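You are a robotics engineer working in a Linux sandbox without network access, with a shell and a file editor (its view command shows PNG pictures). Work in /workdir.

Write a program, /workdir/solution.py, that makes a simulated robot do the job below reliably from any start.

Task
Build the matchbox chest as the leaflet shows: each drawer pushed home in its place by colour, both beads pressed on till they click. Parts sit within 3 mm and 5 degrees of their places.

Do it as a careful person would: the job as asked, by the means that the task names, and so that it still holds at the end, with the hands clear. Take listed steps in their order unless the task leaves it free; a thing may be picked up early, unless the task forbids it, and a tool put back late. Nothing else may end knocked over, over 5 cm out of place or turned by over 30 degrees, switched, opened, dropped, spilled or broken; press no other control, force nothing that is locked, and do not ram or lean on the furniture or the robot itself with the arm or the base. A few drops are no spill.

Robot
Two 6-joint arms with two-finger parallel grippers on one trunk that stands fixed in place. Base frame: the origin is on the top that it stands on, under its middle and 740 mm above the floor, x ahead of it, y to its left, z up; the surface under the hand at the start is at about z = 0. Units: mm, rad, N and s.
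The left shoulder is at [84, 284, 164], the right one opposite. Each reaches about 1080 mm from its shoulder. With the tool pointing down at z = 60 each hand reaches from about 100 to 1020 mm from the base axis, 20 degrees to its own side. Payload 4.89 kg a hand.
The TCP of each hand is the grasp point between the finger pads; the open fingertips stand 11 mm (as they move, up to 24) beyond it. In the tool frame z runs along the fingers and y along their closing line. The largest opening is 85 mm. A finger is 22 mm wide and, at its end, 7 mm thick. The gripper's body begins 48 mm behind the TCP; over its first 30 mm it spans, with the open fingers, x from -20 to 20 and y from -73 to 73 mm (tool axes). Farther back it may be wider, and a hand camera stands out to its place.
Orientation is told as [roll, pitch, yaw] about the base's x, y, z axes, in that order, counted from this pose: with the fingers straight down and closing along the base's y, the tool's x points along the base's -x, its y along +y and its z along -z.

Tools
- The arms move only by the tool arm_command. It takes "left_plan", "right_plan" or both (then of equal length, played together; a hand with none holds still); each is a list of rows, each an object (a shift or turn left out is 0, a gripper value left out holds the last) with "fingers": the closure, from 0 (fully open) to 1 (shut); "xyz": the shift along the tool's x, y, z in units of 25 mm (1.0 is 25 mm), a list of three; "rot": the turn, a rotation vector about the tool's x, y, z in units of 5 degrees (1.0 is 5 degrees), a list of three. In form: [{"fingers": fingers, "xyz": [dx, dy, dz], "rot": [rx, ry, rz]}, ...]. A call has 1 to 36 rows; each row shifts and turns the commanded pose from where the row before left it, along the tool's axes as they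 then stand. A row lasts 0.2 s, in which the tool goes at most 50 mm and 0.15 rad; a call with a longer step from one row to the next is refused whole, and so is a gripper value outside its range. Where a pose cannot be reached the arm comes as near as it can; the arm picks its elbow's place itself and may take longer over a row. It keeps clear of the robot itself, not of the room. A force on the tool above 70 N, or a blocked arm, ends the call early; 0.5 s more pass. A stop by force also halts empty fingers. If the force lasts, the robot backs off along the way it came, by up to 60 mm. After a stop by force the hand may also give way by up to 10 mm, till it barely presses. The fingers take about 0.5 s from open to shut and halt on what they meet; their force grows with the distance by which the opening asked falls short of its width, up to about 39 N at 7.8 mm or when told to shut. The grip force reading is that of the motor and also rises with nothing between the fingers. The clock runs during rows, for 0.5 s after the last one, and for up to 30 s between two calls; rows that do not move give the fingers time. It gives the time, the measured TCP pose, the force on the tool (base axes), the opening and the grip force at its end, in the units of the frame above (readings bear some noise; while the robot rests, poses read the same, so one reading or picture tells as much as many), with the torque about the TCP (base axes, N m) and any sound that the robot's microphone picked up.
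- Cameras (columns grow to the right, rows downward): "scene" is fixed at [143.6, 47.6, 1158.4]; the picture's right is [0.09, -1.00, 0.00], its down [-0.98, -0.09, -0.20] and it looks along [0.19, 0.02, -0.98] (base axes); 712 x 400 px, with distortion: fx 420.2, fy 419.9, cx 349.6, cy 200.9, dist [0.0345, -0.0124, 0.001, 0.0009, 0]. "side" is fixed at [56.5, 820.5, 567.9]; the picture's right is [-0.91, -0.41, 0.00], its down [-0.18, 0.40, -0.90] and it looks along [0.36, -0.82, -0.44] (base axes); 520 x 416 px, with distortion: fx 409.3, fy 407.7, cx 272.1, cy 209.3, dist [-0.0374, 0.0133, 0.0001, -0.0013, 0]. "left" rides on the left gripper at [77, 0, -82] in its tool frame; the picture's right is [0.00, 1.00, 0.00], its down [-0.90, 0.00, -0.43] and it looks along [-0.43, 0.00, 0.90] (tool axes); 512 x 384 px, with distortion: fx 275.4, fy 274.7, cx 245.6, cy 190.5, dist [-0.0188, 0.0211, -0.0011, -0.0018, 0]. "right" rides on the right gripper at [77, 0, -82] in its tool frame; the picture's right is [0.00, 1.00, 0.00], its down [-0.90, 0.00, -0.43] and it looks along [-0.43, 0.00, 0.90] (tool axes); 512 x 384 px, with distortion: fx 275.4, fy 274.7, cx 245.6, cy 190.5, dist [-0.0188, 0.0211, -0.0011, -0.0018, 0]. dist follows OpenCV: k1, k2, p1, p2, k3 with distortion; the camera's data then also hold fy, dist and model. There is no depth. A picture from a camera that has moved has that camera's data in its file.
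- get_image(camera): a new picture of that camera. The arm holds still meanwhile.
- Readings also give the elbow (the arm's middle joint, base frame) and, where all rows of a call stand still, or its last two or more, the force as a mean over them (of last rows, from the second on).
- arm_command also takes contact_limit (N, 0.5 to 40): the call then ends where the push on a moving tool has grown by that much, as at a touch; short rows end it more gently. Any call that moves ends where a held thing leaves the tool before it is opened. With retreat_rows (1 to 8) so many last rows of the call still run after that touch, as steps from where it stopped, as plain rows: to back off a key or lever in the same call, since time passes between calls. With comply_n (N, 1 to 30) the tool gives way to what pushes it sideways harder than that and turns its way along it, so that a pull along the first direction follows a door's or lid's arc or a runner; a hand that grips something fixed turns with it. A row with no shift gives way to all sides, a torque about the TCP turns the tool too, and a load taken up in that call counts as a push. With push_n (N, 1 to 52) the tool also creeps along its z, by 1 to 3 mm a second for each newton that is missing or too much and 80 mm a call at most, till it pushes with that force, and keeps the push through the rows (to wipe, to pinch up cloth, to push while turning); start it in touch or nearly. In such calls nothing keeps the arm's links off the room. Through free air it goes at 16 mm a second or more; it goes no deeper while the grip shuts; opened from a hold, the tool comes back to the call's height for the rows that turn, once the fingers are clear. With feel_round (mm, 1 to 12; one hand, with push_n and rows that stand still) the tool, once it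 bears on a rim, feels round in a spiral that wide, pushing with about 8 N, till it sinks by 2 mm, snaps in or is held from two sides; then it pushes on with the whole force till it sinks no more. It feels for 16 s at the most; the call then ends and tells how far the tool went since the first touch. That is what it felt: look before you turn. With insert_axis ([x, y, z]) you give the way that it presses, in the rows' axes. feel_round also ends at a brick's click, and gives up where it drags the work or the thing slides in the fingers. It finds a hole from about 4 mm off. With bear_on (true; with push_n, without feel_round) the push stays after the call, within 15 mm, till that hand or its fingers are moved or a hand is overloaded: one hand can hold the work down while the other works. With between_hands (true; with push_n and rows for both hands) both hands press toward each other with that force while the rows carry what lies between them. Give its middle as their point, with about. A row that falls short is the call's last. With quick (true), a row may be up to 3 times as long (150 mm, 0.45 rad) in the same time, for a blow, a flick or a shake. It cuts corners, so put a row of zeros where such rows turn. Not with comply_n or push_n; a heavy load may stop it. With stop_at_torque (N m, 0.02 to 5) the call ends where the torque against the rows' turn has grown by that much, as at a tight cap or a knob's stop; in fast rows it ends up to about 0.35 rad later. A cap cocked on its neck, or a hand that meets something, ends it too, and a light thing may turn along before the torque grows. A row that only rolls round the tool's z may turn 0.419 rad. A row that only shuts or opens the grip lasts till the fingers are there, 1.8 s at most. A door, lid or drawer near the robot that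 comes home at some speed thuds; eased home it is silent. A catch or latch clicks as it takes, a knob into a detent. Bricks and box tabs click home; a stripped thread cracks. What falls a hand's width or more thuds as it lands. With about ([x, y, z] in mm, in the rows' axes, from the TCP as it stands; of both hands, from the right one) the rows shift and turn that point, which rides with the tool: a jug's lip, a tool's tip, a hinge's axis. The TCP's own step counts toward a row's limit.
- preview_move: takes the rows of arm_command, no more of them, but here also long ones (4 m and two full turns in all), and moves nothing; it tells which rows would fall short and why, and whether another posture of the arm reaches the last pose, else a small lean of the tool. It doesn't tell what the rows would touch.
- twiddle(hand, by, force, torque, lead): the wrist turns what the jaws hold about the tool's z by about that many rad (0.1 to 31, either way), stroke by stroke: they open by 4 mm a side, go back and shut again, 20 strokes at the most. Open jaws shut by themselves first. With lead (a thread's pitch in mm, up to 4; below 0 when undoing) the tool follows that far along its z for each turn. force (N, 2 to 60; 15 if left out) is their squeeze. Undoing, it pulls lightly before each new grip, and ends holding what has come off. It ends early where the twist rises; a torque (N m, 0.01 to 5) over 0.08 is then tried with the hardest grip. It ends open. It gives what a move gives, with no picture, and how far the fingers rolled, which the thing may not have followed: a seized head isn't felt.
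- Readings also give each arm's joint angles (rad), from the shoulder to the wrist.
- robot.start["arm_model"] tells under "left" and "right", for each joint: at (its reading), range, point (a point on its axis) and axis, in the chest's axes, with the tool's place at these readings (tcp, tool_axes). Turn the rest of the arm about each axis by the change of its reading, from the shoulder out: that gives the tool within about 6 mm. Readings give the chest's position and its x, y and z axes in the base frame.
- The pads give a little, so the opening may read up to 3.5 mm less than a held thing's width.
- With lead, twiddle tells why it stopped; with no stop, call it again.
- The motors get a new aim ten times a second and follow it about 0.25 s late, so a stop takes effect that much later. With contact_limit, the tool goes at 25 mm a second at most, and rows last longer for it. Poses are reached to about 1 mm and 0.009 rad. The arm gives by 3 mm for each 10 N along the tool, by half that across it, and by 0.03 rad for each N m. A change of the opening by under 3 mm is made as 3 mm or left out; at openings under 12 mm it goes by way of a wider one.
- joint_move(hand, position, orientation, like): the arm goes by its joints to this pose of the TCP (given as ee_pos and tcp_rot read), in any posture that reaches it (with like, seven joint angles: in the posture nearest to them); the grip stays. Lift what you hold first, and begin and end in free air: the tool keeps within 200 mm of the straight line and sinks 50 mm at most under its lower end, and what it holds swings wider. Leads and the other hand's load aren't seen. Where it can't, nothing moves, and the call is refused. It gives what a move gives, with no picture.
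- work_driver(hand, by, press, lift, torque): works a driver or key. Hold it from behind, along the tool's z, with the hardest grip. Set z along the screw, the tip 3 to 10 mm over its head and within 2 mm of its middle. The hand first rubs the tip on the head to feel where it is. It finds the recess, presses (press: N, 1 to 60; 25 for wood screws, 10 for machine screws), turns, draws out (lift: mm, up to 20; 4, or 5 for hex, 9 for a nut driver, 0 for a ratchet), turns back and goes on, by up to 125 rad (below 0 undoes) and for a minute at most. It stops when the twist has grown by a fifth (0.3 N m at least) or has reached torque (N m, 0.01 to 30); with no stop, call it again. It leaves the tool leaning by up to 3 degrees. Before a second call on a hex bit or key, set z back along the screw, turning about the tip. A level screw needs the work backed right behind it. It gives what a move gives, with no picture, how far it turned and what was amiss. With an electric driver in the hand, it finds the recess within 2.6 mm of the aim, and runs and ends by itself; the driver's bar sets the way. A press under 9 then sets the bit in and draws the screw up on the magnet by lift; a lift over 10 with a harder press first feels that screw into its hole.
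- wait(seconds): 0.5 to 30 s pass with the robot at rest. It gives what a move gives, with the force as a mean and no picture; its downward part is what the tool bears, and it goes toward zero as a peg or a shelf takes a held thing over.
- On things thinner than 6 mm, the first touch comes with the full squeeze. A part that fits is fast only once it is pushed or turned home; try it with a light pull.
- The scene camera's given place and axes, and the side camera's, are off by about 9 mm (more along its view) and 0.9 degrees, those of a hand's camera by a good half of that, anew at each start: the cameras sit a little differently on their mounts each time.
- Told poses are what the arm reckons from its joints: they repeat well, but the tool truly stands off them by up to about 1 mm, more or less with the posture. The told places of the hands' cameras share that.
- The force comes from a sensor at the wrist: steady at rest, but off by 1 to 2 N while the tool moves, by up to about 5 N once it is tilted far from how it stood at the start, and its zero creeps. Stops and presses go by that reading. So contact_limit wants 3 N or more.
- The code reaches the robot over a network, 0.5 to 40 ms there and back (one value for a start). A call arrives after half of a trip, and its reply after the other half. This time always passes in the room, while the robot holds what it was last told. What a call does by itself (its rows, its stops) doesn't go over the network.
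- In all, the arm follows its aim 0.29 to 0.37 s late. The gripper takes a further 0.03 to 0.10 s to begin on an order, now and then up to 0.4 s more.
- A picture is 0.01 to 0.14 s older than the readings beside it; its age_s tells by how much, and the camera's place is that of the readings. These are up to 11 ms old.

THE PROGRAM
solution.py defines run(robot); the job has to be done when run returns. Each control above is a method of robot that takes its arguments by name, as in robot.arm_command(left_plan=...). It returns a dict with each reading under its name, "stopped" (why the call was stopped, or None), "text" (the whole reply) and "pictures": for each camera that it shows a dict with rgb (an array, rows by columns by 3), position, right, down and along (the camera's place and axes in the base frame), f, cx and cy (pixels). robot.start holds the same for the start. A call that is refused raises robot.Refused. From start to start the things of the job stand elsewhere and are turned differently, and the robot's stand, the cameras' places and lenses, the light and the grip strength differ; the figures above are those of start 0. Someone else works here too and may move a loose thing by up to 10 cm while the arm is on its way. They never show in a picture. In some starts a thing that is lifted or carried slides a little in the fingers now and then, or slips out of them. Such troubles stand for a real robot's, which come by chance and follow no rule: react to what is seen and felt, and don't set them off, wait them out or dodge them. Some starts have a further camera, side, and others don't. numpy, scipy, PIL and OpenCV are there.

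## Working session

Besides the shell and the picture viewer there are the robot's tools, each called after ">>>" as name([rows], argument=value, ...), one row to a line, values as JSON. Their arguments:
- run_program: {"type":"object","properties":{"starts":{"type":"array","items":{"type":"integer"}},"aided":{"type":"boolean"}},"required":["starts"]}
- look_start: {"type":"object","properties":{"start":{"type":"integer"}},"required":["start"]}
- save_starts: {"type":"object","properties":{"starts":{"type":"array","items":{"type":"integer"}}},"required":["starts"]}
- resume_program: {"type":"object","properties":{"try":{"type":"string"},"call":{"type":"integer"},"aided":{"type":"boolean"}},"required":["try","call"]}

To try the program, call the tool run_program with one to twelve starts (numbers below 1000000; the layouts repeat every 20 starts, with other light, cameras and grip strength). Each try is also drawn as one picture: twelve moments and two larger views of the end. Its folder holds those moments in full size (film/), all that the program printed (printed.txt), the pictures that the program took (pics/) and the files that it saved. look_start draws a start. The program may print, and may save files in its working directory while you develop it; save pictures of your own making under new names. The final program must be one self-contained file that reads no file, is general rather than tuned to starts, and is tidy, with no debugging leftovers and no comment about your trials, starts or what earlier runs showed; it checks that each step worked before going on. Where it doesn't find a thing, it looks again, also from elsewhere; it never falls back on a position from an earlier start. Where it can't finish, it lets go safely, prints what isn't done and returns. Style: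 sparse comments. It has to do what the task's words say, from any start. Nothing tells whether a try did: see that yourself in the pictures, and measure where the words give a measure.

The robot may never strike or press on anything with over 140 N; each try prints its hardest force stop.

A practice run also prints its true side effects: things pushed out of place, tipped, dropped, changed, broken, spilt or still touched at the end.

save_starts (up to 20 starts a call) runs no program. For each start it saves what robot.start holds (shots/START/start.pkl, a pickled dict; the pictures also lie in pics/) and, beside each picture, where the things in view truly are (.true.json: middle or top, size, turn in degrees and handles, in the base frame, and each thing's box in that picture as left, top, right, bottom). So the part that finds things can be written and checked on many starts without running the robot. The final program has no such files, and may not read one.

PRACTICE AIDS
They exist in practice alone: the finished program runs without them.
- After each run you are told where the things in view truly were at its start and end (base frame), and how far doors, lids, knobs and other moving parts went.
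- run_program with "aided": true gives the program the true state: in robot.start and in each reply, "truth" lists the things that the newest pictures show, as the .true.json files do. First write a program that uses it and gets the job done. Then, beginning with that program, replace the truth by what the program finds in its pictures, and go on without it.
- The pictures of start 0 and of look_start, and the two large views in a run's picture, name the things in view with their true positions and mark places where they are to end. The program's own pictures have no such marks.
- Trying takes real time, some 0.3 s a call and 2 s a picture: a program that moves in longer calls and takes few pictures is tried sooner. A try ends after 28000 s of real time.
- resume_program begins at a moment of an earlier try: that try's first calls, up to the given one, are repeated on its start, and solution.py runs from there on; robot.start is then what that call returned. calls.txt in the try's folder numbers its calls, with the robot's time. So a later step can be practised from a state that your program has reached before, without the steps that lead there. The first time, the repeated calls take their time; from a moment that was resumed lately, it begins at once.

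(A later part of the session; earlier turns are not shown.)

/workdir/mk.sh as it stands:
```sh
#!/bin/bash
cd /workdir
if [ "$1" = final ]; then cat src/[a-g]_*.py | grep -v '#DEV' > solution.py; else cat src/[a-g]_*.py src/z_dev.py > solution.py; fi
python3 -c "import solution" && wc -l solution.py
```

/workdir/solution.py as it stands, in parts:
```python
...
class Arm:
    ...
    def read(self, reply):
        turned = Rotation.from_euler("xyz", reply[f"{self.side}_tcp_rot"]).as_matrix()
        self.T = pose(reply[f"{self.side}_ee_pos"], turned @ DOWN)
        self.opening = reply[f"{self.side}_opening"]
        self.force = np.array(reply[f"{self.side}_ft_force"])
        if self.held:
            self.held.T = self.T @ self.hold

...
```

```bash
cd /workdir && ./mk.sh final && awk 'length>120' solution.py; grep -n "dbg\|DEV\|pickle\|open(\|truth" solution.py; python3 - <<'E'
import ast,re,collections
src=open('solution.py').read();t=ast.parse(src)
names=collections.Counter(re.findall(r'[A-Za-z_]\w*',src))
defs=[n.name for n in ast.walk(t) if isinstance(n,(ast.FunctionDef,ast.ClassDef))]
defs+=[(a.asname or a.name).split('.')[0] for n in ast.walk(t) if isinstance(n,(ast.Import,ast.ImportFrom)) for a in n.names]
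defs+=[n.id for n in ast.walk(t) if isinstance(n,ast.Name) and isinstance(n.ctx,ast.Store)]
defs+=[n.attr for n in ast.walk(t) if isinstance(n,ast.Attribute) and isinstance(n.ctx,ast.Store)]
print('used once:',sorted({d for d in defs if names[d]<2}))
for f in ast.walk(t):
    if isinstance(f,ast.FunctionDef):
        st={n.id for n in ast.walk(f) if isinstance(n,ast.Name) and isinstance(n.ctx,ast.Store)}
        ld={n.id for n in ast.walk(f) if isinstance(n,ast.Name) and isinstance(n.ctx,ast.Load)}
        if st-ld-{'_'}:print(f.name,st-ld-{'_'})
E
head -24 solution.py; grep -n "#" solution.py | cut -c1-140; cp solution.py x/final_058.py; rm -rf x/src_058; cp -r src x/src_058; md5sum solution.py
```

```text
1845 solution.py
used once: ['run']
"""Build the matchbox chest: three storeys, top, beads, crest, then the drawers by colour.

Units are mm and degrees. A pose is a 4 x 4 matrix in the base frame. Every part has the axes
that it takes in the finished chest: x to the back, y to the left, z up, origin under its middle.
"""
from collections import Counter, namedtuple
from contextlib import suppress
from functools import lru_cache
from itertools import chain, combinations, islice, product
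from types import SimpleNamespace

import cv2
import numpy as np
from scipy.optimize import differential_evolution, least_squares, linprog
from scipy.spatial import ConvexHull, KDTree
from scipy.spatial.transform import Rotation


# ---------------------------------------------------------------- poses and solids

DOWN = np.diag([-1.0, 1.0, -1.0])
inv = np.linalg.inv
norm = np.linalg.norm

19:# ---------------------------------------------------------------- poses and solids
168:# ---------------------------------------------------------------- the kit
173:LEAFLET_ROWS = (("blue", "green"), ("red", "blue"), ("green", "red"))  # bottom up, left then right
260:KNOB = Shape([knob((-31.5, 2), (-33.3, 4), (-35, 4), (-36.8, 1.5))], step=1.5)  # as it shows in a shaded bay
267:        self.tumbled = False  # it may lie any way up
268:        self.misses = []  # poses of the hand at which it got no hold
269:        self.grain = None  # of its upper face, when it was first picked up
280:# ---------------------------------------------------------------- seeing
284:LEEWAY = np.array([1, 1, 1, 0.25, 0.25, 0.25])  # of a told camera pose
302:        self.dazzled = False  # so bright that pale wood comes out white
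622:# ---------------------------------------------------------------- what stands where
628:BOARD = Shape([(box((-165, 135), 420, (-BOARD_TOP, 0)), None)], step=50)  # these about the plinth
636:TOUCHY = 1.3  # a hand may come this much nearer to the board or the table than to other things
810:# ---------------------------------------------------------------- moving
812:FLOORS = (60, 90, 120, 140, 165)  # heights at which a hand may travel
827:        self.aim = self.T  # the commanded pose, from which the rows count
829:        self.barred = []  # goals on the way to which the arm met something
1072:# ---------------------------------------------------------------- grips and seats
1074:Grip = namedtuple("Grip", "cost tool width")  # tool: the hand's pose in the part's axes
1075:Take = namedtuple("Take", "start grip opening")  # start: the part's pose
1076:Plan = namedtuple("Plan", "arm take spin spot")  # it ends in the seat, turned by spin, or at a spot in the open
1078:# way: the direction in; rim, releases: distances from home at which the part meets its seat and may be let go;
1079:# slack: how much sooner it may stop; beside: a shift that sets it on the rim; steps: of the search for the hole;
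1080:# view: yaw and lean of the hand that looks at the seat; share: of the part's edges that show there, at the least
1128:OVER_END = (45, -45, 135, -135)  # two such grips turn a part over, by way of standing it on end
1153:# ---------------------------------------------------------------- the job
1157:HOME, NEARLY_HOME = 1.6, 2.8  # how far short a part may be seen to sit; the second if more pushing doesn't help
1158:PLAIN = {STOREY: 0.6, TOP: 0.6, DRAWER: 0.35, BEAD: 0.35, CREST: 0.2}  # least share of the edges that show close by
1160:SURVEY = (  # x, y, z, yaw, lean, roll of the right hand
1206:    # ---- looking
1248:                if T[0, 3] < 120:  # beside the trunk there is no room to turn
1377:    # ---- planning
1472:            part.T = shift(*part.middle - BEAD.middle)  # it is round enough to be moved by any grip
1475:            part.T = part.turned(turn("x", 180))  # into the open as it lies, to be turned over there
1478:    # ---- handling
1537:            ways = [np.sign(part.middle - world.leaflet.middle) * Y]  # along the gap between board and leaflet
c4092a690ec17af9f0043a2b04e68d03  solution.py
```

>>> run_program(starts=[124,125,126,127,128,129,130,131,132,133,134,135])

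```text
start 124: the program ran to its end; ended at 1111 s after 961 calls; force stops 0; side effects: none; picture: runs/058_start124/film.png
truly, at the start (base frame, mm): chest storey middle [474.0, 75.0, 26.0], turned -90.0 degrees; matchbox drawer middle [421.0, -258.0, 22.0], turned 47.0 degrees; matchbox drawer middle [452.0, -370.0, 22.0], turned -136.0 degrees; chest storey middle [376.0, 75.0, 26.0], turned -90.0 degrees; matchbox drawer middle [437.0, -530.0, 22.0], turned -88.0 degrees; matchbox drawer middle [290.0, -291.0, 22.0], turned -109.0 degrees; chest storey middle [292.0, 20.0, 26.0], turned 80.0 degrees; matchbox drawer middle [314.0, -362.0, 22.0], turned -90.0 degrees; matchbox drawer middle [279.0, -462.0, 22.0], turned -76.0 degrees; chest top middle [495.0, 284.0, 17.0], turned -115.0 degrees; crest middle [284.0, 225.0, 33.0], turned -90.0 degrees; corner bead middle [164.0, -92.0, 8.0], turned -34.0 degrees; corner bead middle [176.0, -192.0, 8.0], turned 113.0 degrees; chest kit leaflet middle [646.0, -136.0, 133.0], turned -88.0 degrees; chest plinth middle [389.0, -120.0, 68.0], turned -90.0 degrees; chest kit board middle [374.0, -120.0, 11.0], turned -90.0 degrees
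truly, at the end (base frame, mm): chest storey middle [390.0, -120.0, 92.0], turned -90.0 degrees; matchbox drawer middle [384.0, -145.0, 64.0], turned -90.0 degrees; matchbox drawer middle [384.0, -95.0, 91.0], turned -90.0 degrees; chest storey middle [390.0, -120.0, 65.0], turned -90.0 degrees; matchbox drawer middle [384.0, -96.0, 64.0], turned -90.0 degrees; matchbox drawer middle [384.0, -95.0, 37.0], turned -90.0 degrees; chest storey middle [390.0, -120.0, 38.0], turned -90.0 degrees; matchbox drawer middle [384.0, -145.0, 37.0], turned -90.0 degrees; matchbox drawer middle [384.0, -145.0, 91.0], turned -90.0 degrees; chest top middle [390.0, -120.0, 110.0], turned -90.0 degrees; crest middle [408.0, -120.0, 126.0], turned -90.0 degrees; corner bead middle [389.0, -178.0, 122.0], turned -95.0 degrees; corner bead middle [389.0, -63.0, 122.0], turned 83.0 degrees; beech block middle [284.0, -695.0, 14.0], turned -90.0 degrees; oil bottle middle [97.0, -762.0, 36.0], turned -90.0 degrees
The chest is built.

start 125: the program ran to its end; ended at 1098 s after 975 calls; force stops 0; side effects: none; picture: runs/058_start125/film.png
truly, at the start (base frame, mm): chest storey middle [424.0, 175.0, 26.0], turned -90.0 degrees; matchbox drawer middle [434.0, -160.0, 22.0], turned 3.0 degrees; matchbox drawer middle [418.0, -263.0, 22.0], turned -30.0 degrees; chest storey middle [326.0, 175.0, 26.0], turned -90.0 degrees; matchbox drawer middle [371.0, -353.0, 22.0], turned 28.0 degrees; matchbox drawer middle [285.0, -159.0, 22.0], turned 60.0 degrees; chest storey middle [121.0, 89.0, 20.0], turned 16.0 degrees; matchbox drawer middle [281.0, -267.0, 22.0], turned 137.0 degrees; matchbox drawer middle [254.0, -428.0, 22.0], turned 131.0 degrees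; chest top middle [352.0, 412.0, 15.0], turned 71.0 degrees; crest middle [234.0, 325.0, 33.0], turned -90.0 degrees; corner bead middle [179.0, -34.0, 20.0], turned -166.0 degrees; corner bead middle [205.0, -129.0, 20.0], turned 118.0 degrees; chest kit leaflet middle [594.0, -18.0, 133.0], turned -91.0 degrees; chest plinth middle [339.0, -20.0, 68.0], turned -90.0 degrees; chest kit board middle [324.0, -20.0, 11.0], turned -90.0 degrees
truly, at the end (base frame, mm): chest storey middle [340.0, -20.0, 92.0], turned -90.0 degrees; matchbox drawer middle [334.0, -45.0, 64.0], turned -90.0 degrees; matchbox drawer middle [334.0, 5.0, 91.0], turned -90.0 degrees; chest storey middle [340.0, -20.0, 38.0], turned -90.0 degrees; matchbox drawer middle [334.0, -45.0, 91.0], turned -90.0 degrees; matchbox drawer middle [334.0, 5.0, 37.0], turned -90.0 degrees; chest storey middle [340.0, -20.0, 65.0], turned -90.0 degrees; matchbox drawer middle [334.0, -45.0, 37.0], turned -91.0 degrees; matchbox drawer middle [334.0, 5.0, 64.0], turned -90.0 degrees; chest top middle [340.0, -20.0, 110.0], turned -90.0 degrees; crest middle [358.0, -20.0, 126.0], turned -90.0 degrees; corner bead middle [339.0, -77.0, 122.0], turned 133.0 degrees; corner bead middle [339.0, 38.0, 122.0], turned 88.0 degrees; beech block middle [234.0, -595.0, 14.0], turned -90.0 degrees; stain bottle middle [114.0, -582.0, 39.0], turned -90.0 degrees; wax brush middle [119.0, -662.0, 45.0], turned -90.0 degrees
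green drawer of storey 3: the green drawer slipped out of the fingers
The chest is built.

start 126: the program ran to its end; ended at 1331 s after 1101 calls; force stops 0; side effects: none; picture: runs/058_start126/film.png
truly, at the start (base frame, mm): chest storey middle [424.0, 75.0, 26.0], turned -90.0 degrees; matchbox drawer middle [428.0, -226.0, 22.0], turned 108.0 degrees; matchbox drawer middle [341.0, -379.0, 22.0], turned -159.0 degrees; chest storey middle [326.0, 75.0, 26.0], turned -90.0 degrees; matchbox drawer middle [389.0, -454.0, 22.0], turned -90.0 degrees; matchbox drawer middle [257.0, -188.0, 22.0], turned -180.0 degrees; chest storey middle [114.0, 122.0, 20.0], turned 153.0 degrees; matchbox drawer middle [237.0, -289.0, 22.0], turned -38.0 degrees; matchbox drawer middle [228.0, -489.0, 22.0], turned -123.0 degrees; chest top middle [433.0, 295.0, 17.0], turned 163.0 degrees; crest middle [234.0, 225.0, 33.0], turned -90.0 degrees; corner bead middle [209.0, -26.0, 20.0], turned 71.0 degrees; corner bead middle [179.0, -109.0, 20.0], turned -170.0 degrees; chest kit leaflet middle [598.0, -137.0, 133.0], turned -89.0 degrees; windmill kit board middle [534.0, -120.0, 729.0], turned -90.0 degrees; chest plinth middle [339.0, -120.0, 68.0], turned -90.0 degrees
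truly, at the end (base frame, mm): chest storey middle [340.0, -119.0, 92.0], turned -90.0 degrees; matchbox drawer middle [334.0, -94.0, 37.0], turned -90.0 degrees; matchbox drawer middle [334.0, -94.0, 91.0], turned -90.0 degrees; chest storey middle [340.0, -119.0, 38.0], turned -90.0 degrees; matchbox drawer middle [334.0, -94.0, 64.0], turned -90.0 degrees; matchbox drawer middle [334.0, -145.0, 64.0], turned -90.0 degrees; chest storey middle [340.0, -120.0, 65.0], turned -90.0 degrees; matchbox drawer middle [334.0, -144.0, 37.0], turned -91.0 degrees; matchbox drawer middle [334.0, -145.0, 91.0], turned -90.0 degrees; chest top middle [340.0, -119.0, 110.0], turned -90.0 degrees; crest middle [358.0, -120.0, 126.0], turned -90.0 degrees; corner bead middle [339.0, -62.0, 122.0], turned 71.0 degrees; corner bead middle [339.0, -177.0, 122.0], turned 130.0 degrees; beech block middle [234.0, -695.0, 14.0], turned -90.0 degrees; match carton middle [629.0, -720.0, 25.0], turned -85.0 degrees
The chest is built.

start 127: the program ran to its end; ended at 1113 s after 859 calls; force stops 0; side effects: none; picture: runs/058_start127/film.png
truly, at the start (base frame, mm): chest storey middle [474.0, 125.0, 26.0], turned -90.0 degrees; matchbox drawer middle [447.0, -238.0, 22.0], turned -96.0 degrees; matchbox drawer middle [439.0, -312.0, 22.0], turned -90.0 degrees; chest storey middle [386.0, 114.0, 26.0], turned 77.0 degrees; matchbox drawer middle [464.0, -423.0, 22.0], turned 88.0 degrees; matchbox drawer middle [314.0, -220.0, 22.0], turned -90.0 degrees; chest storey middle [218.0, 127.0, 25.0], turned -163.0 degrees; matchbox drawer middle [302.0, -312.0, 22.0], turned -149.0 degrees; matchbox drawer middle [301.0, -465.0, 22.0], turned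 -4.0 degrees; chest top middle [484.0, 308.0, 17.0], turned 124.0 degrees; crest middle [284.0, 275.0, 33.0], turned -90.0 degrees; corner bead middle [186.0, -139.0, 8.0], turned 90.0 degrees; corner bead middle [239.0, -197.0, 20.0], turned -44.0 degrees; chest kit leaflet middle [637.0, -58.0, 133.0], turned -90.0 degrees; chest plinth middle [389.0, -70.0, 68.0], turned -90.0 degrees; chest kit board middle [374.0, -70.0, 11.0], turned -90.0 degrees
truly, at the end (base frame, mm): chest storey middle [390.0, -70.0, 92.0], turned -90.0 degrees; matchbox drawer middle [384.0, -94.0, 64.0], turned -90.0 degrees; matchbox drawer middle [384.0, -45.0, 91.0], turned -90.0 degrees; chest storey middle [390.0, -70.0, 65.0], turned -90.0 degrees; matchbox drawer middle [384.0, -44.0, 64.0], turned -90.0 degrees; matchbox drawer middle [384.0, -45.0, 37.0], turned -90.0 degrees; chest storey middle [390.0, -70.0, 38.0], turned -90.0 degrees; matchbox drawer middle [384.0, -95.0, 37.0], turned -90.0 degrees; matchbox drawer middle [384.0, -95.0, 91.0], turned -90.0 degrees; chest top middle [390.0, -70.0, 110.0], turned -90.0 degrees; crest middle [408.0, -70.0, 126.0], turned -90.0 degrees; corner bead middle [389.0, -127.0, 122.0], turned -162.0 degrees; corner bead middle [389.0, -12.0, 122.0], turned -73.0 degrees; beech block middle [284.0, -645.0, 14.0], turned -90.0 degrees; stain bottle middle [164.0, -632.0, 39.0], turned -90.0 degrees; wax brush middle [169.0, -712.0, 45.0], turned -90.0 degrees
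The chest is built.

start 128: the program ran to its end; ended at 1119 s after 856 calls; force stops 0; side effects: none; picture: runs/058_start128/film.png
truly, at the start (base frame, mm): chest storey middle [474.0, 125.0, 26.0], turned -90.0 degrees; matchbox drawer middle [403.0, -229.0, 22.0], turned -94.0 degrees; matchbox drawer middle [439.0, -312.0, 22.0], turned -90.0 degrees; chest storey middle [360.0, 127.0, 26.0], turned -171.0 degrees; matchbox drawer middle [375.0, -444.0, 22.0], turned -2.0 degrees; matchbox drawer middle [314.0, -220.0, 22.0], turned -90.0 degrees; chest storey middle [217.0, 140.0, 24.0], turned 108.0 degrees; matchbox drawer middle [314.0, -312.0, 22.0], turned -90.0 degrees; matchbox drawer middle [292.0, -411.0, 22.0], turned 50.0 degrees; chest top middle [388.0, 262.0, 17.0], turned 24.0 degrees; crest middle [284.0, 275.0, 33.0], turned -90.0 degrees; corner bead middle [164.0, 19.0, 8.0], turned 158.0 degrees; corner bead middle [198.0, -149.0, 8.0], turned 33.0 degrees; chest kit leaflet middle [641.0, -54.0, 133.0], turned -89.0 degrees; chest plinth middle [389.0, -70.0, 68.0], turned -90.0 degrees; chest kit board middle [374.0, -70.0, 11.0], turned -90.0 degrees
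truly, at the end (base frame, mm): chest storey middle [390.0, -70.0, 92.0], turned -90.0 degrees; matchbox drawer middle [384.0, -95.0, 64.0], turned -90.0 degrees; matchbox drawer middle [384.0, -45.0, 91.0], turned -90.0 degrees; chest storey middle [390.0, -70.0, 65.0], turned -90.0 degrees; matchbox drawer middle [384.0, -45.0, 64.0], turned -90.0 degrees; matchbox drawer middle [384.0, -46.0, 37.0], turned -90.0 degrees; chest storey middle [390.0, -70.0, 38.0], turned -90.0 degrees; matchbox drawer middle [384.0, -96.0, 37.0], turned -90.0 degrees; matchbox drawer middle [384.0, -95.0, 91.0], turned -90.0 degrees; chest top middle [390.0, -70.0, 110.0], turned -90.0 degrees; crest middle [408.0, -70.0, 126.0], turned -90.0 degrees; corner bead middle [389.0, -128.0, 122.0], turned 100.0 degrees; corner bead middle [389.0, -13.0, 122.0], turned 3.0 degrees; beech block middle [284.0, -645.0, 14.0], turned -90.0 degrees; stain bottle middle [164.0, -632.0, 39.0], turned -90.0 degrees; wax brush middle [169.0, -712.0, 45.0], turned -90.0 degrees
top: the top slipped out of the fingers
The chest is built.

start 129: the program ran to its end; ended at 1106 s after 991 calls; force stops 0; side effects: none; picture: runs/058_start129/film.png
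truly, at the start (base frame, mm): chest storey middle [474.0, 75.0, 26.0], turned -90.0 degrees; matchbox drawer middle [487.0, -274.0, 22.0], turned 169.0 degrees; matchbox drawer middle [451.0, -397.0, 22.0], turned -72.0 degrees; chest storey middle [376.0, 75.0, 26.0], turned -90.0 degrees; matchbox drawer middle [435.0, -520.0, 22.0], turned -54.0 degrees; matchbox drawer middle [280.0, -237.0, 22.0], turned -27.0 degrees; chest storey middle [174.0, 66.0, 20.0], turned -5.0 degrees; matchbox drawer middle [319.0, -414.0, 22.0], turned -143.0 degrees; matchbox drawer middle [319.0, -506.0, 22.0], turned -106.0 degrees; chest top middle [361.0, 259.0, 17.0], turned 99.0 degrees; crest middle [284.0, 225.0, 33.0], turned -90.0 degrees; corner bead middle [239.0, -148.0, 20.0], turned 78.0 degrees; corner bead middle [214.0, -217.0, 8.0], turned -128.0 degrees; chest kit leaflet middle [644.0, -106.0, 133.0], turned -88.0 degrees; chest plinth middle [389.0, -120.0, 68.0], turned -90.0 degrees; chest kit board middle [374.0, -120.0, 11.0], turned -90.0 degrees
truly, at the end (base frame, mm): chest storey middle [390.0, -120.0, 92.0], turned -90.0 degrees; matchbox drawer middle [384.0, -145.0, 64.0], turned -90.0 degrees; matchbox drawer middle [384.0, -94.0, 91.0], turned -90.0 degrees; chest storey middle [390.0, -120.0, 65.0], turned -90.0 degrees; matchbox drawer middle [384.0, -145.0, 91.0], turned -90.0 degrees; matchbox drawer middle [384.0, -94.0, 37.0], turned -90.0 degrees; chest storey middle [390.0, -120.0, 38.0], turned -90.0 degrees; matchbox drawer middle [384.0, -145.0, 37.0], turned -90.0 degrees; matchbox drawer middle [384.0, -95.0, 64.0], turned -90.0 degrees; chest top middle [390.0, -120.0, 110.0], turned -90.0 degrees; crest middle [408.0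, -120.0, 126.0], turned -90.0 degrees; corner bead middle [389.0, -63.0, 122.0], turned 49.0 degrees; corner bead middle [389.0, -178.0, 122.0], turned -40.0 degrees; beech block middle [284.0, -695.0, 14.0], turned -90.0 degrees; oil bottle middle [97.0, -762.0, 36.0], turned -90.0 degrees; rubbing cork middle [19.0, -682.0, 31.0], turned -90.0 degrees
The chest is built.

start 130: the program ran to its end; ended at 1140 s after 862 calls; force stops 0; side effects: none; picture: runs/058_start130/film.png
truly, at the start (base frame, mm): chest storey middle [474.0, 75.0, 26.0], turned -90.0 degrees; matchbox drawer middle [448.0, -257.0, 22.0], turned -139.0 degrees; matchbox drawer middle [439.0, -362.0, 22.0], turned -90.0 degrees; chest storey middle [376.0, 75.0, 26.0], turned -90.0 degrees; matchbox drawer middle [439.0, -481.0, 22.0], turned 93.0 degrees; matchbox drawer middle [332.0, -289.0, 22.0], turned -132.0 degrees; chest storey middle [203.0, 112.0, 23.0], turned -34.0 degrees; matchbox drawer middle [314.0, -362.0, 22.0], turned -90.0 degrees; matchbox drawer middle [335.0, -553.0, 18.0], turned -1.0 degrees; chest top middle [383.0, 233.0, 17.0], turned -160.0 degrees; crest middle [284.0, 225.0, 33.0], turned -90.0 degrees; corner bead middle [265.0, -99.0, 20.0], turned -102.0 degrees; corner bead middle [209.0, -149.0, 8.0], turned 123.0 degrees; chest kit leaflet middle [645.0, -134.0, 133.0], turned -92.0 degrees; chest plinth middle [389.0, -120.0, 68.0], turned -90.0 degrees; chest kit board middle [374.0, -120.0, 11.0], turned -90.0 degrees
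truly, at the end (base frame, mm): chest storey middle [390.0, -119.0, 92.0], turned -90.0 degrees; matchbox drawer middle [384.0, -144.0, 64.0], turned -90.0 degrees; matchbox drawer middle [384.0, -94.0, 91.0], turned -90.0 degrees; chest storey middle [390.0, -119.0, 65.0], turned -90.0 degrees; matchbox drawer middle [384.0, -94.0, 64.0], turned -90.0 degrees; matchbox drawer middle [384.0, -94.0, 37.0], turned -90.0 degrees; chest storey middle [390.0, -120.0, 38.0], turned -90.0 degrees; matchbox drawer middle [384.0, -145.0, 37.0], turned -90.0 degrees; matchbox drawer middle [384.0, -144.0, 91.0], turned -90.0 degrees; chest top middle [390.0, -119.0, 110.0], turned -90.0 degrees; crest middle [408.0, -119.0, 126.0], turned -90.0 degrees; corner bead middle [389.0, -62.0, 122.0], turned -131.0 degrees; corner bead middle [389.0, -177.0, 122.0], turned 119.0 degrees; beech block middle [284.0, -695.0, 14.0], turned -90.0 degrees; stain bottle middle [164.0, -682.0, 39.0], turned -90.0 degrees
The chest is built.

start 131: the program ran to its end; ended at 1141 s after 877 calls; force stops 0; side effects: none; picture: runs/058_start131/film.png
truly, at the start (base frame, mm): chest storey middle [474.0, 75.0, 26.0], turned -90.0 degrees; matchbox drawer middle [485.0, -242.0, 22.0], turned 0.0 degrees; matchbox drawer middle [428.0, -396.0, 22.0], turned -45.0 degrees; chest storey middle [376.0, 75.0, 26.0], turned -90.0 degrees; matchbox drawer middle [438.0, -490.0, 22.0], turned 96.0 degrees; matchbox drawer middle [315.0, -260.0, 22.0], turned 6.0 degrees; chest storey middle [182.0, -67.0, 21.0], turned 144.0 degrees; matchbox drawer middle [314.0, -362.0, 22.0], turned -90.0 degrees; matchbox drawer middle [314.0, -454.0, 22.0], turned -90.0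 degrees; chest top middle [408.0, 260.0, 17.0], turned 93.0 degrees; crest middle [284.0, 225.0, 33.0], turned -90.0 degrees; corner bead middle [296.0, -20.0, 20.0], turned -84.0 degrees; corner bead middle [203.0, -154.0, 8.0], turned 0.0 degrees; chest kit leaflet middle [644.0, -135.0, 133.0], turned -89.0 degrees; chest plinth middle [389.0, -120.0, 68.0], turned -90.0 degrees; chest kit board middle [374.0, -120.0, 11.0], turned -90.0 degrees
truly, at the end (base frame, mm): chest storey middle [390.0, -119.0, 92.0], turned -90.0 degrees; matchbox drawer middle [384.0, -145.0, 64.0], turned -90.0 degrees; matchbox drawer middle [384.0, -94.0, 91.0], turned -90.0 degrees; chest storey middle [390.0, -120.0, 38.0], turned -90.0 degrees; matchbox drawer middle [384.0, -94.0, 64.0], turned -90.0 degrees; matchbox drawer middle [384.0, -95.0, 37.0], turned -90.0 degrees; chest storey middle [390.0, -119.0, 65.0], turned -90.0 degrees; matchbox drawer middle [384.0, -145.0, 37.0], turned -90.0 degrees; matchbox drawer middle [384.0, -144.0, 91.0], turned -90.0 degrees; chest top middle [390.0, -119.0, 110.0], turned -90.0 degrees; crest middle [408.0, -119.0, 126.0], turned -90.0 degrees; corner bead middle [389.0, -62.0, 122.0], turned -83.0 degrees; corner bead middle [389.0, -177.0, 122.0], turned -1.0 degrees; beech block middle [284.0, -695.0, 14.0], turned -90.0 degrees; stain bottle middle [164.0, -682.0, 39.0], turned -90.0 degrees
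top: the top slipped out of the fingers
The chest is built.

start 132: the program ran to its end; ended at 1273 s after 1082 calls; force stops 0; side effects: none; picture: runs/058_start132/film.png
truly, at the start (base frame, mm): chest storey middle [423.0, -27.0, 26.0], turned -91.0 degrees; matchbox drawer middle [390.0, -260.0, 22.0], turned 12.0 degrees; matchbox drawer middle [389.0, -362.0, 22.0], turned -90.0 degrees; chest storey middle [326.0, 75.0, 26.0], turned -90.0 degrees; matchbox drawer middle [425.0, -497.0, 22.0], turned 43.0 degrees; matchbox drawer middle [249.0, -245.0, 22.0], turned -127.0 degrees; chest storey middle [148.0, 117.0, 22.0], turned -133.0 degrees; matchbox drawer middle [269.0, -340.0, 22.0], turned 176.0 degrees; matchbox drawer middle [272.0, -529.0, 22.0], turned 89.0 degrees; chest top middle [342.0, 261.0, 17.0], turned -47.0 degrees; crest middle [234.0, 225.0, 33.0], turned -90.0 degrees; corner bead middle [142.0, -45.0, 9.0], turned -2.0 degrees; corner bead middle [130.0, -168.0, 8.0], turned 149.0 degrees; chest kit leaflet middle [589.0, -120.0, 133.0], turned -90.0 degrees; chest plinth middle [339.0, -120.0, 68.0], turned -90.0 degrees; chest kit board middle [324.0, -120.0, 11.0], turned -90.0 degrees
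truly, at the end (base frame, mm): chest storey middle [340.0, -121.0, 92.0], turned -90.0 degrees; matchbox drawer middle [334.0, -146.0, 64.0], turned -90.0 degrees; matchbox drawer middle [334.0, -96.0, 91.0], turned -90.0 degrees; chest storey middle [340.0, -121.0, 38.0], turned -90.0 degrees; matchbox drawer middle [334.0, -146.0, 91.0], turned -90.0 degrees; matchbox drawer middle [334.0, -96.0, 37.0], turned -90.0 degrees; chest storey middle [340.0, -121.0, 65.0], turned -90.0 degrees; matchbox drawer middle [334.0, -146.0, 37.0], turned -90.0 degrees; matchbox drawer middle [334.0, -96.0, 64.0], turned -90.0 degrees; chest top middle [340.0, -121.0, 110.0], turned -90.0 degrees; crest middle [358.0, -121.0, 126.0], turned -90.0 degrees; corner bead middle [339.0, -178.0, 122.0], turned -37.0 degrees; corner bead middle [339.0, -63.0, 122.0], turned 88.0 degrees; beech block middle [234.0, -695.0, 14.0], turned -90.0 degrees; stain bottle middle [114.0, -682.0, 39.0], turned -90.0 degrees; match carton middle [629.0, -720.0, 25.0], turned -85.0 degrees
The chest is built.

start 133: the program ran to its end; ended at 1078 s after 906 calls; force stops 0; side effects: none; picture: runs/058_start133/film.png
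truly, at the start (base frame, mm): chest storey middle [474.0, 75.0, 26.0], turned -90.0 degrees; matchbox drawer middle [396.0, -294.0, 22.0], turned -96.0 degrees; matchbox drawer middle [439.0, -362.0, 22.0], turned -90.0 degrees; chest storey middle [376.0, 75.0, 26.0], turned -90.0 degrees; matchbox drawer middle [468.0, -503.0, 22.0], turned 18.0 degrees; matchbox drawer middle [301.0, -286.0, 22.0], turned 123.0 degrees; chest storey middle [212.0, 62.0, 24.0], turned 149.0 degrees; matchbox drawer middle [314.0, -362.0, 22.0], turned -90.0 degrees; matchbox drawer middle [303.0, -493.0, 22.0], turned -97.0 degrees; chest top middle [497.0, 288.0, 17.0], turned -75.0 degrees; crest middle [284.0, 225.0, 33.0], turned -90.0 degrees; corner bead middle [183.0, -166.0, 8.0], turned 15.0 degrees; corner bead middle [237.0, -232.0, 20.0], turned -5.0 degrees; chest kit leaflet middle [642.0, -146.0, 133.0], turned -91.0 degrees; chest plinth middle [389.0, -120.0, 68.0], turned -90.0 degrees; chest kit board middle [374.0, -120.0, 11.0], turned -90.0 degrees
truly, at the end (base frame, mm): chest storey middle [390.0, -119.0, 92.0], turned -90.0 degrees; matchbox drawer middle [384.0, -95.0, 37.0], turned -90.0 degrees; matchbox drawer middle [384.0, -145.0, 37.0], turned -90.0 degrees; chest storey middle [390.0, -120.0, 65.0], turned -90.0 degrees; matchbox drawer middle [384.0, -144.0, 91.0], turned -90.0 degrees; matchbox drawer middle [384.0, -145.0, 64.0], turned -90.0 degrees; chest storey middle [390.0, -120.0, 38.0], turned -90.0 degrees; matchbox drawer middle [384.0, -94.0, 91.0], turned -90.0 degrees; matchbox drawer middle [384.0, -95.0, 64.0], turned -90.0 degrees; chest top middle [390.0, -119.0, 110.0], turned -90.0 degrees; crest middle [408.0, -119.0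, 126.0], turned -90.0 degrees; corner bead middle [389.0, -177.0, 122.0], turned -19.0 degrees; corner bead middle [389.0, -62.0, 122.0], turned -35.0 degrees; beech block middle [284.0, -695.0, 14.0], turned -90.0 degrees; stain bottle middle [164.0, -682.0, 39.0], turned -90.0 degrees; wax brush middle [169.0, -762.0, 45.0], turned -90.0 degrees
The chest is built.

start 134: the program ran to its end; ended at 1185 s after 998 calls; force stops 0; side effects: none; picture: runs/058_start134/film.png
truly, at the start (base frame, mm): chest storey middle [494.0, 36.0, 26.0], turned 89.0 degrees; matchbox drawer middle [471.0, -291.0, 22.0], turned 105.0 degrees; matchbox drawer middle [439.0, -362.0, 22.0], turned -90.0 degrees; chest storey middle [402.0, 72.0, 26.0], turned -84.0 degrees; matchbox drawer middle [439.0, -454.0, 22.0], turned -90.0 degrees; matchbox drawer middle [290.0, -223.0, 22.0], turned -90.0 degrees; chest storey middle [217.0, 8.0, 25.0], turned 179.0 degrees; matchbox drawer middle [309.0, -334.0, 22.0], turned 92.0 degrees; matchbox drawer middle [250.0, -493.0, 22.0], turned 9.0 degrees; chest top middle [382.0, 237.0, 17.0], turned -123.0 degrees; crest middle [284.0, 225.0, 33.0], turned -90.0 degrees; corner bead middle [183.0, -122.0, 8.0], turned 134.0 degrees; corner bead middle [182.0, -198.0, 8.0], turned -53.0 degrees; chest kit leaflet middle [639.0, -123.0, 133.0], turned -89.0 degrees; chest plinth middle [389.0, -120.0, 68.0], turned -90.0 degrees; chest kit board middle [374.0, -120.0, 11.0], turned -90.0 degrees
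truly, at the end (base frame, mm): chest storey middle [390.0, -120.0, 92.0], turned -90.0 degrees; matchbox drawer middle [384.0, -145.0, 64.0], turned -90.0 degrees; matchbox drawer middle [384.0, -145.0, 37.0], turned -90.0 degrees; chest storey middle [390.0, -120.0, 65.0], turned -90.0 degrees; matchbox drawer middle [384.0, -95.0, 64.0], turned -90.0 degrees; matchbox drawer middle [384.0, -95.0, 37.0], turned -90.0 degrees; chest storey middle [390.0, -120.0, 38.0], turned -90.0 degrees; matchbox drawer middle [384.0, -95.0, 91.0], turned -91.0 degrees; matchbox drawer middle [384.0, -145.0, 91.0], turned -90.0 degrees; chest top middle [390.0, -120.0, 110.0], turned -90.0 degrees; crest middle [408.0, -120.0, 126.0], turned -90.0 degrees; corner bead middle [389.0, -177.0, 122.0], turned 106.0 degrees; corner bead middle [389.0, -62.0, 122.0], turned -82.0 degrees; beech block middle [284.0, -695.0, 14.0], turned -90.0 degrees; stain bottle middle [164.0, -682.0, 39.0], turned -90.0 degrees; oil bottle middle [97.0, -762.0, 36.0], turned -90.0 degrees
storey 2: the storey slipped out of the fingers
The chest is built.

start 135: the program ran to its end; ended at 1195 s after 954 calls; force stops 0; side effects: none; picture: runs/058_start135/film.png
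truly, at the start (base frame, mm): chest storey middle [474.0, 75.0, 26.0], turned -90.0 degrees; matchbox drawer middle [473.0, -210.0, 22.0], turned -155.0 degrees; matchbox drawer middle [414.0, -349.0, 22.0], turned 169.0 degrees; chest storey middle [376.0, 75.0, 26.0], turned -90.0 degrees; matchbox drawer middle [439.0, -454.0, 22.0], turned -90.0 degrees; matchbox drawer middle [326.0, -257.0, 22.0], turned 13.0 degrees; chest storey middle [190.0, 220.0, 14.0], turned 89.0 degrees; matchbox drawer middle [280.0, -373.0, 22.0], turned -145.0 degrees; matchbox drawer middle [325.0, -493.0, 22.0], turned -141.0 degrees; chest top middle [378.0, 260.0, 17.0], turned -34.0 degrees; crest middle [284.0, 225.0, 33.0], turned -90.0 degrees; corner bead middle [229.0, -76.0, 20.0], turned 24.0 degrees; corner bead middle [197.0, -173.0, 8.0], turned 40.0 degrees; chest kit leaflet middle [643.0, -181.0, 133.0], turned -92.0 degrees; chest plinth middle [389.0, -120.0, 68.0], turned -90.0 degrees; chest kit board middle [374.0, -120.0, 11.0], turned -90.0 degrees
truly, at the end (base frame, mm): chest storey middle [390.0, -120.0, 92.0], turned -90.0 degrees; matchbox drawer middle [384.0, -145.0, 64.0], turned -89.0 degrees; matchbox drawer middle [384.0, -145.0, 37.0], turned -90.0 degrees; chest storey middle [390.0, -120.0, 38.0], turned -90.0 degrees; matchbox drawer middle [384.0, -145.0, 91.0], turned -90.0 degrees; matchbox drawer middle [384.0, -95.0, 37.0], turned -90.0 degrees; chest storey middle [390.0, -120.0, 65.0], turned -90.0 degrees; matchbox drawer middle [384.0, -95.0, 91.0], turned -90.0 degrees; matchbox drawer middle [384.0, -95.0, 64.0], turned -90.0 degrees; chest top middle [390.0, -120.0, 110.0], turned -90.0 degrees; crest middle [408.0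, -120.0, 126.0], turned -90.0 degrees; corner bead middle [389.0, -178.0, 122.0], turned -8.0 degrees; corner bead middle [389.0, -63.0, 122.0], turned 11.0 degrees; beech block middle [284.0, -695.0, 14.0], turned -90.0 degrees; wax brush middle [169.0, -762.0, 45.0], turned -90.0 degrees
The chest is built.
```

View /workdir/runs/058_start131/film.png

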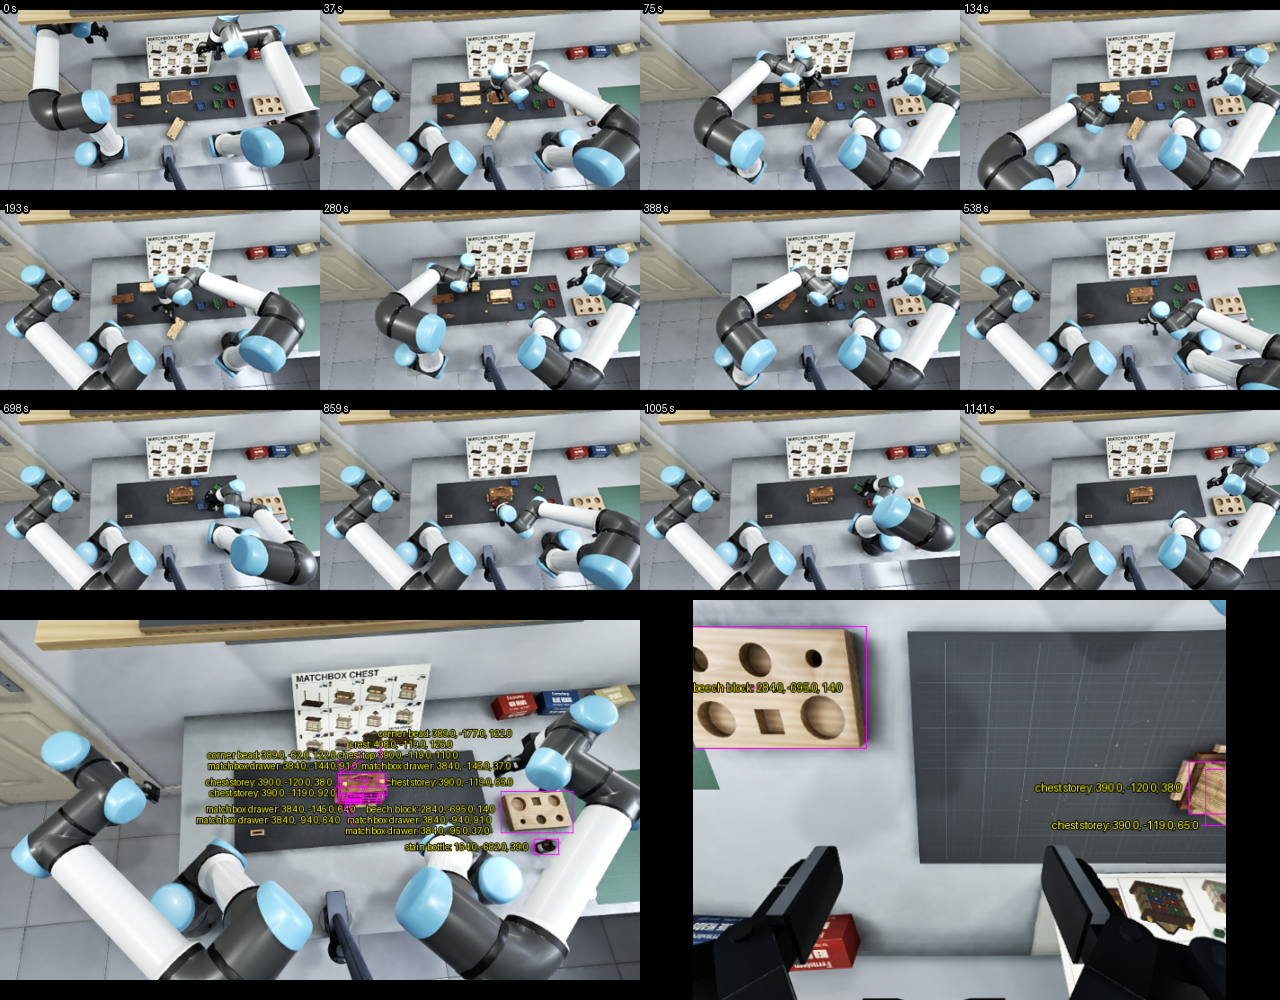

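```bash
cd /workdir && md5sum solution.py runs/058_start1{24,35}/solution.py; grep -H . runs/058_start*/printed.txt | cut -c10-
```

```text
c4092a690ec17af9f0043a2b04e68d03  solution.py
c4092a690ec17af9f0043a2b04e68d03  runs/058_start124/solution.py
c4092a690ec17af9f0043a2b04e68d03  runs/058_start135/solution.py
start124/printed.txt:The chest is built.
start125/printed.txt:green drawer of storey 3: the green drawer slipped out of the fingers
start125/printed.txt:The chest is built.
start126/printed.txt:The chest is built.
start127/printed.txt:The chest is built.
start128/printed.txt:top: the top slipped out of the fingers
start128/printed.txt:The chest is built.
start129/printed.txt:The chest is built.
start130/printed.txt:The chest is built.
start131/printed.txt:top: the top slipped out of the fingers
start131/printed.txt:The chest is built.
start132/printed.txt:The chest is built.
start133/printed.txt:The chest is built.
start134/printed.txt:storey 2: the storey slipped out of the fingers
start134/printed.txt:The chest is built.
start135/printed.txt:The chest is built.
```

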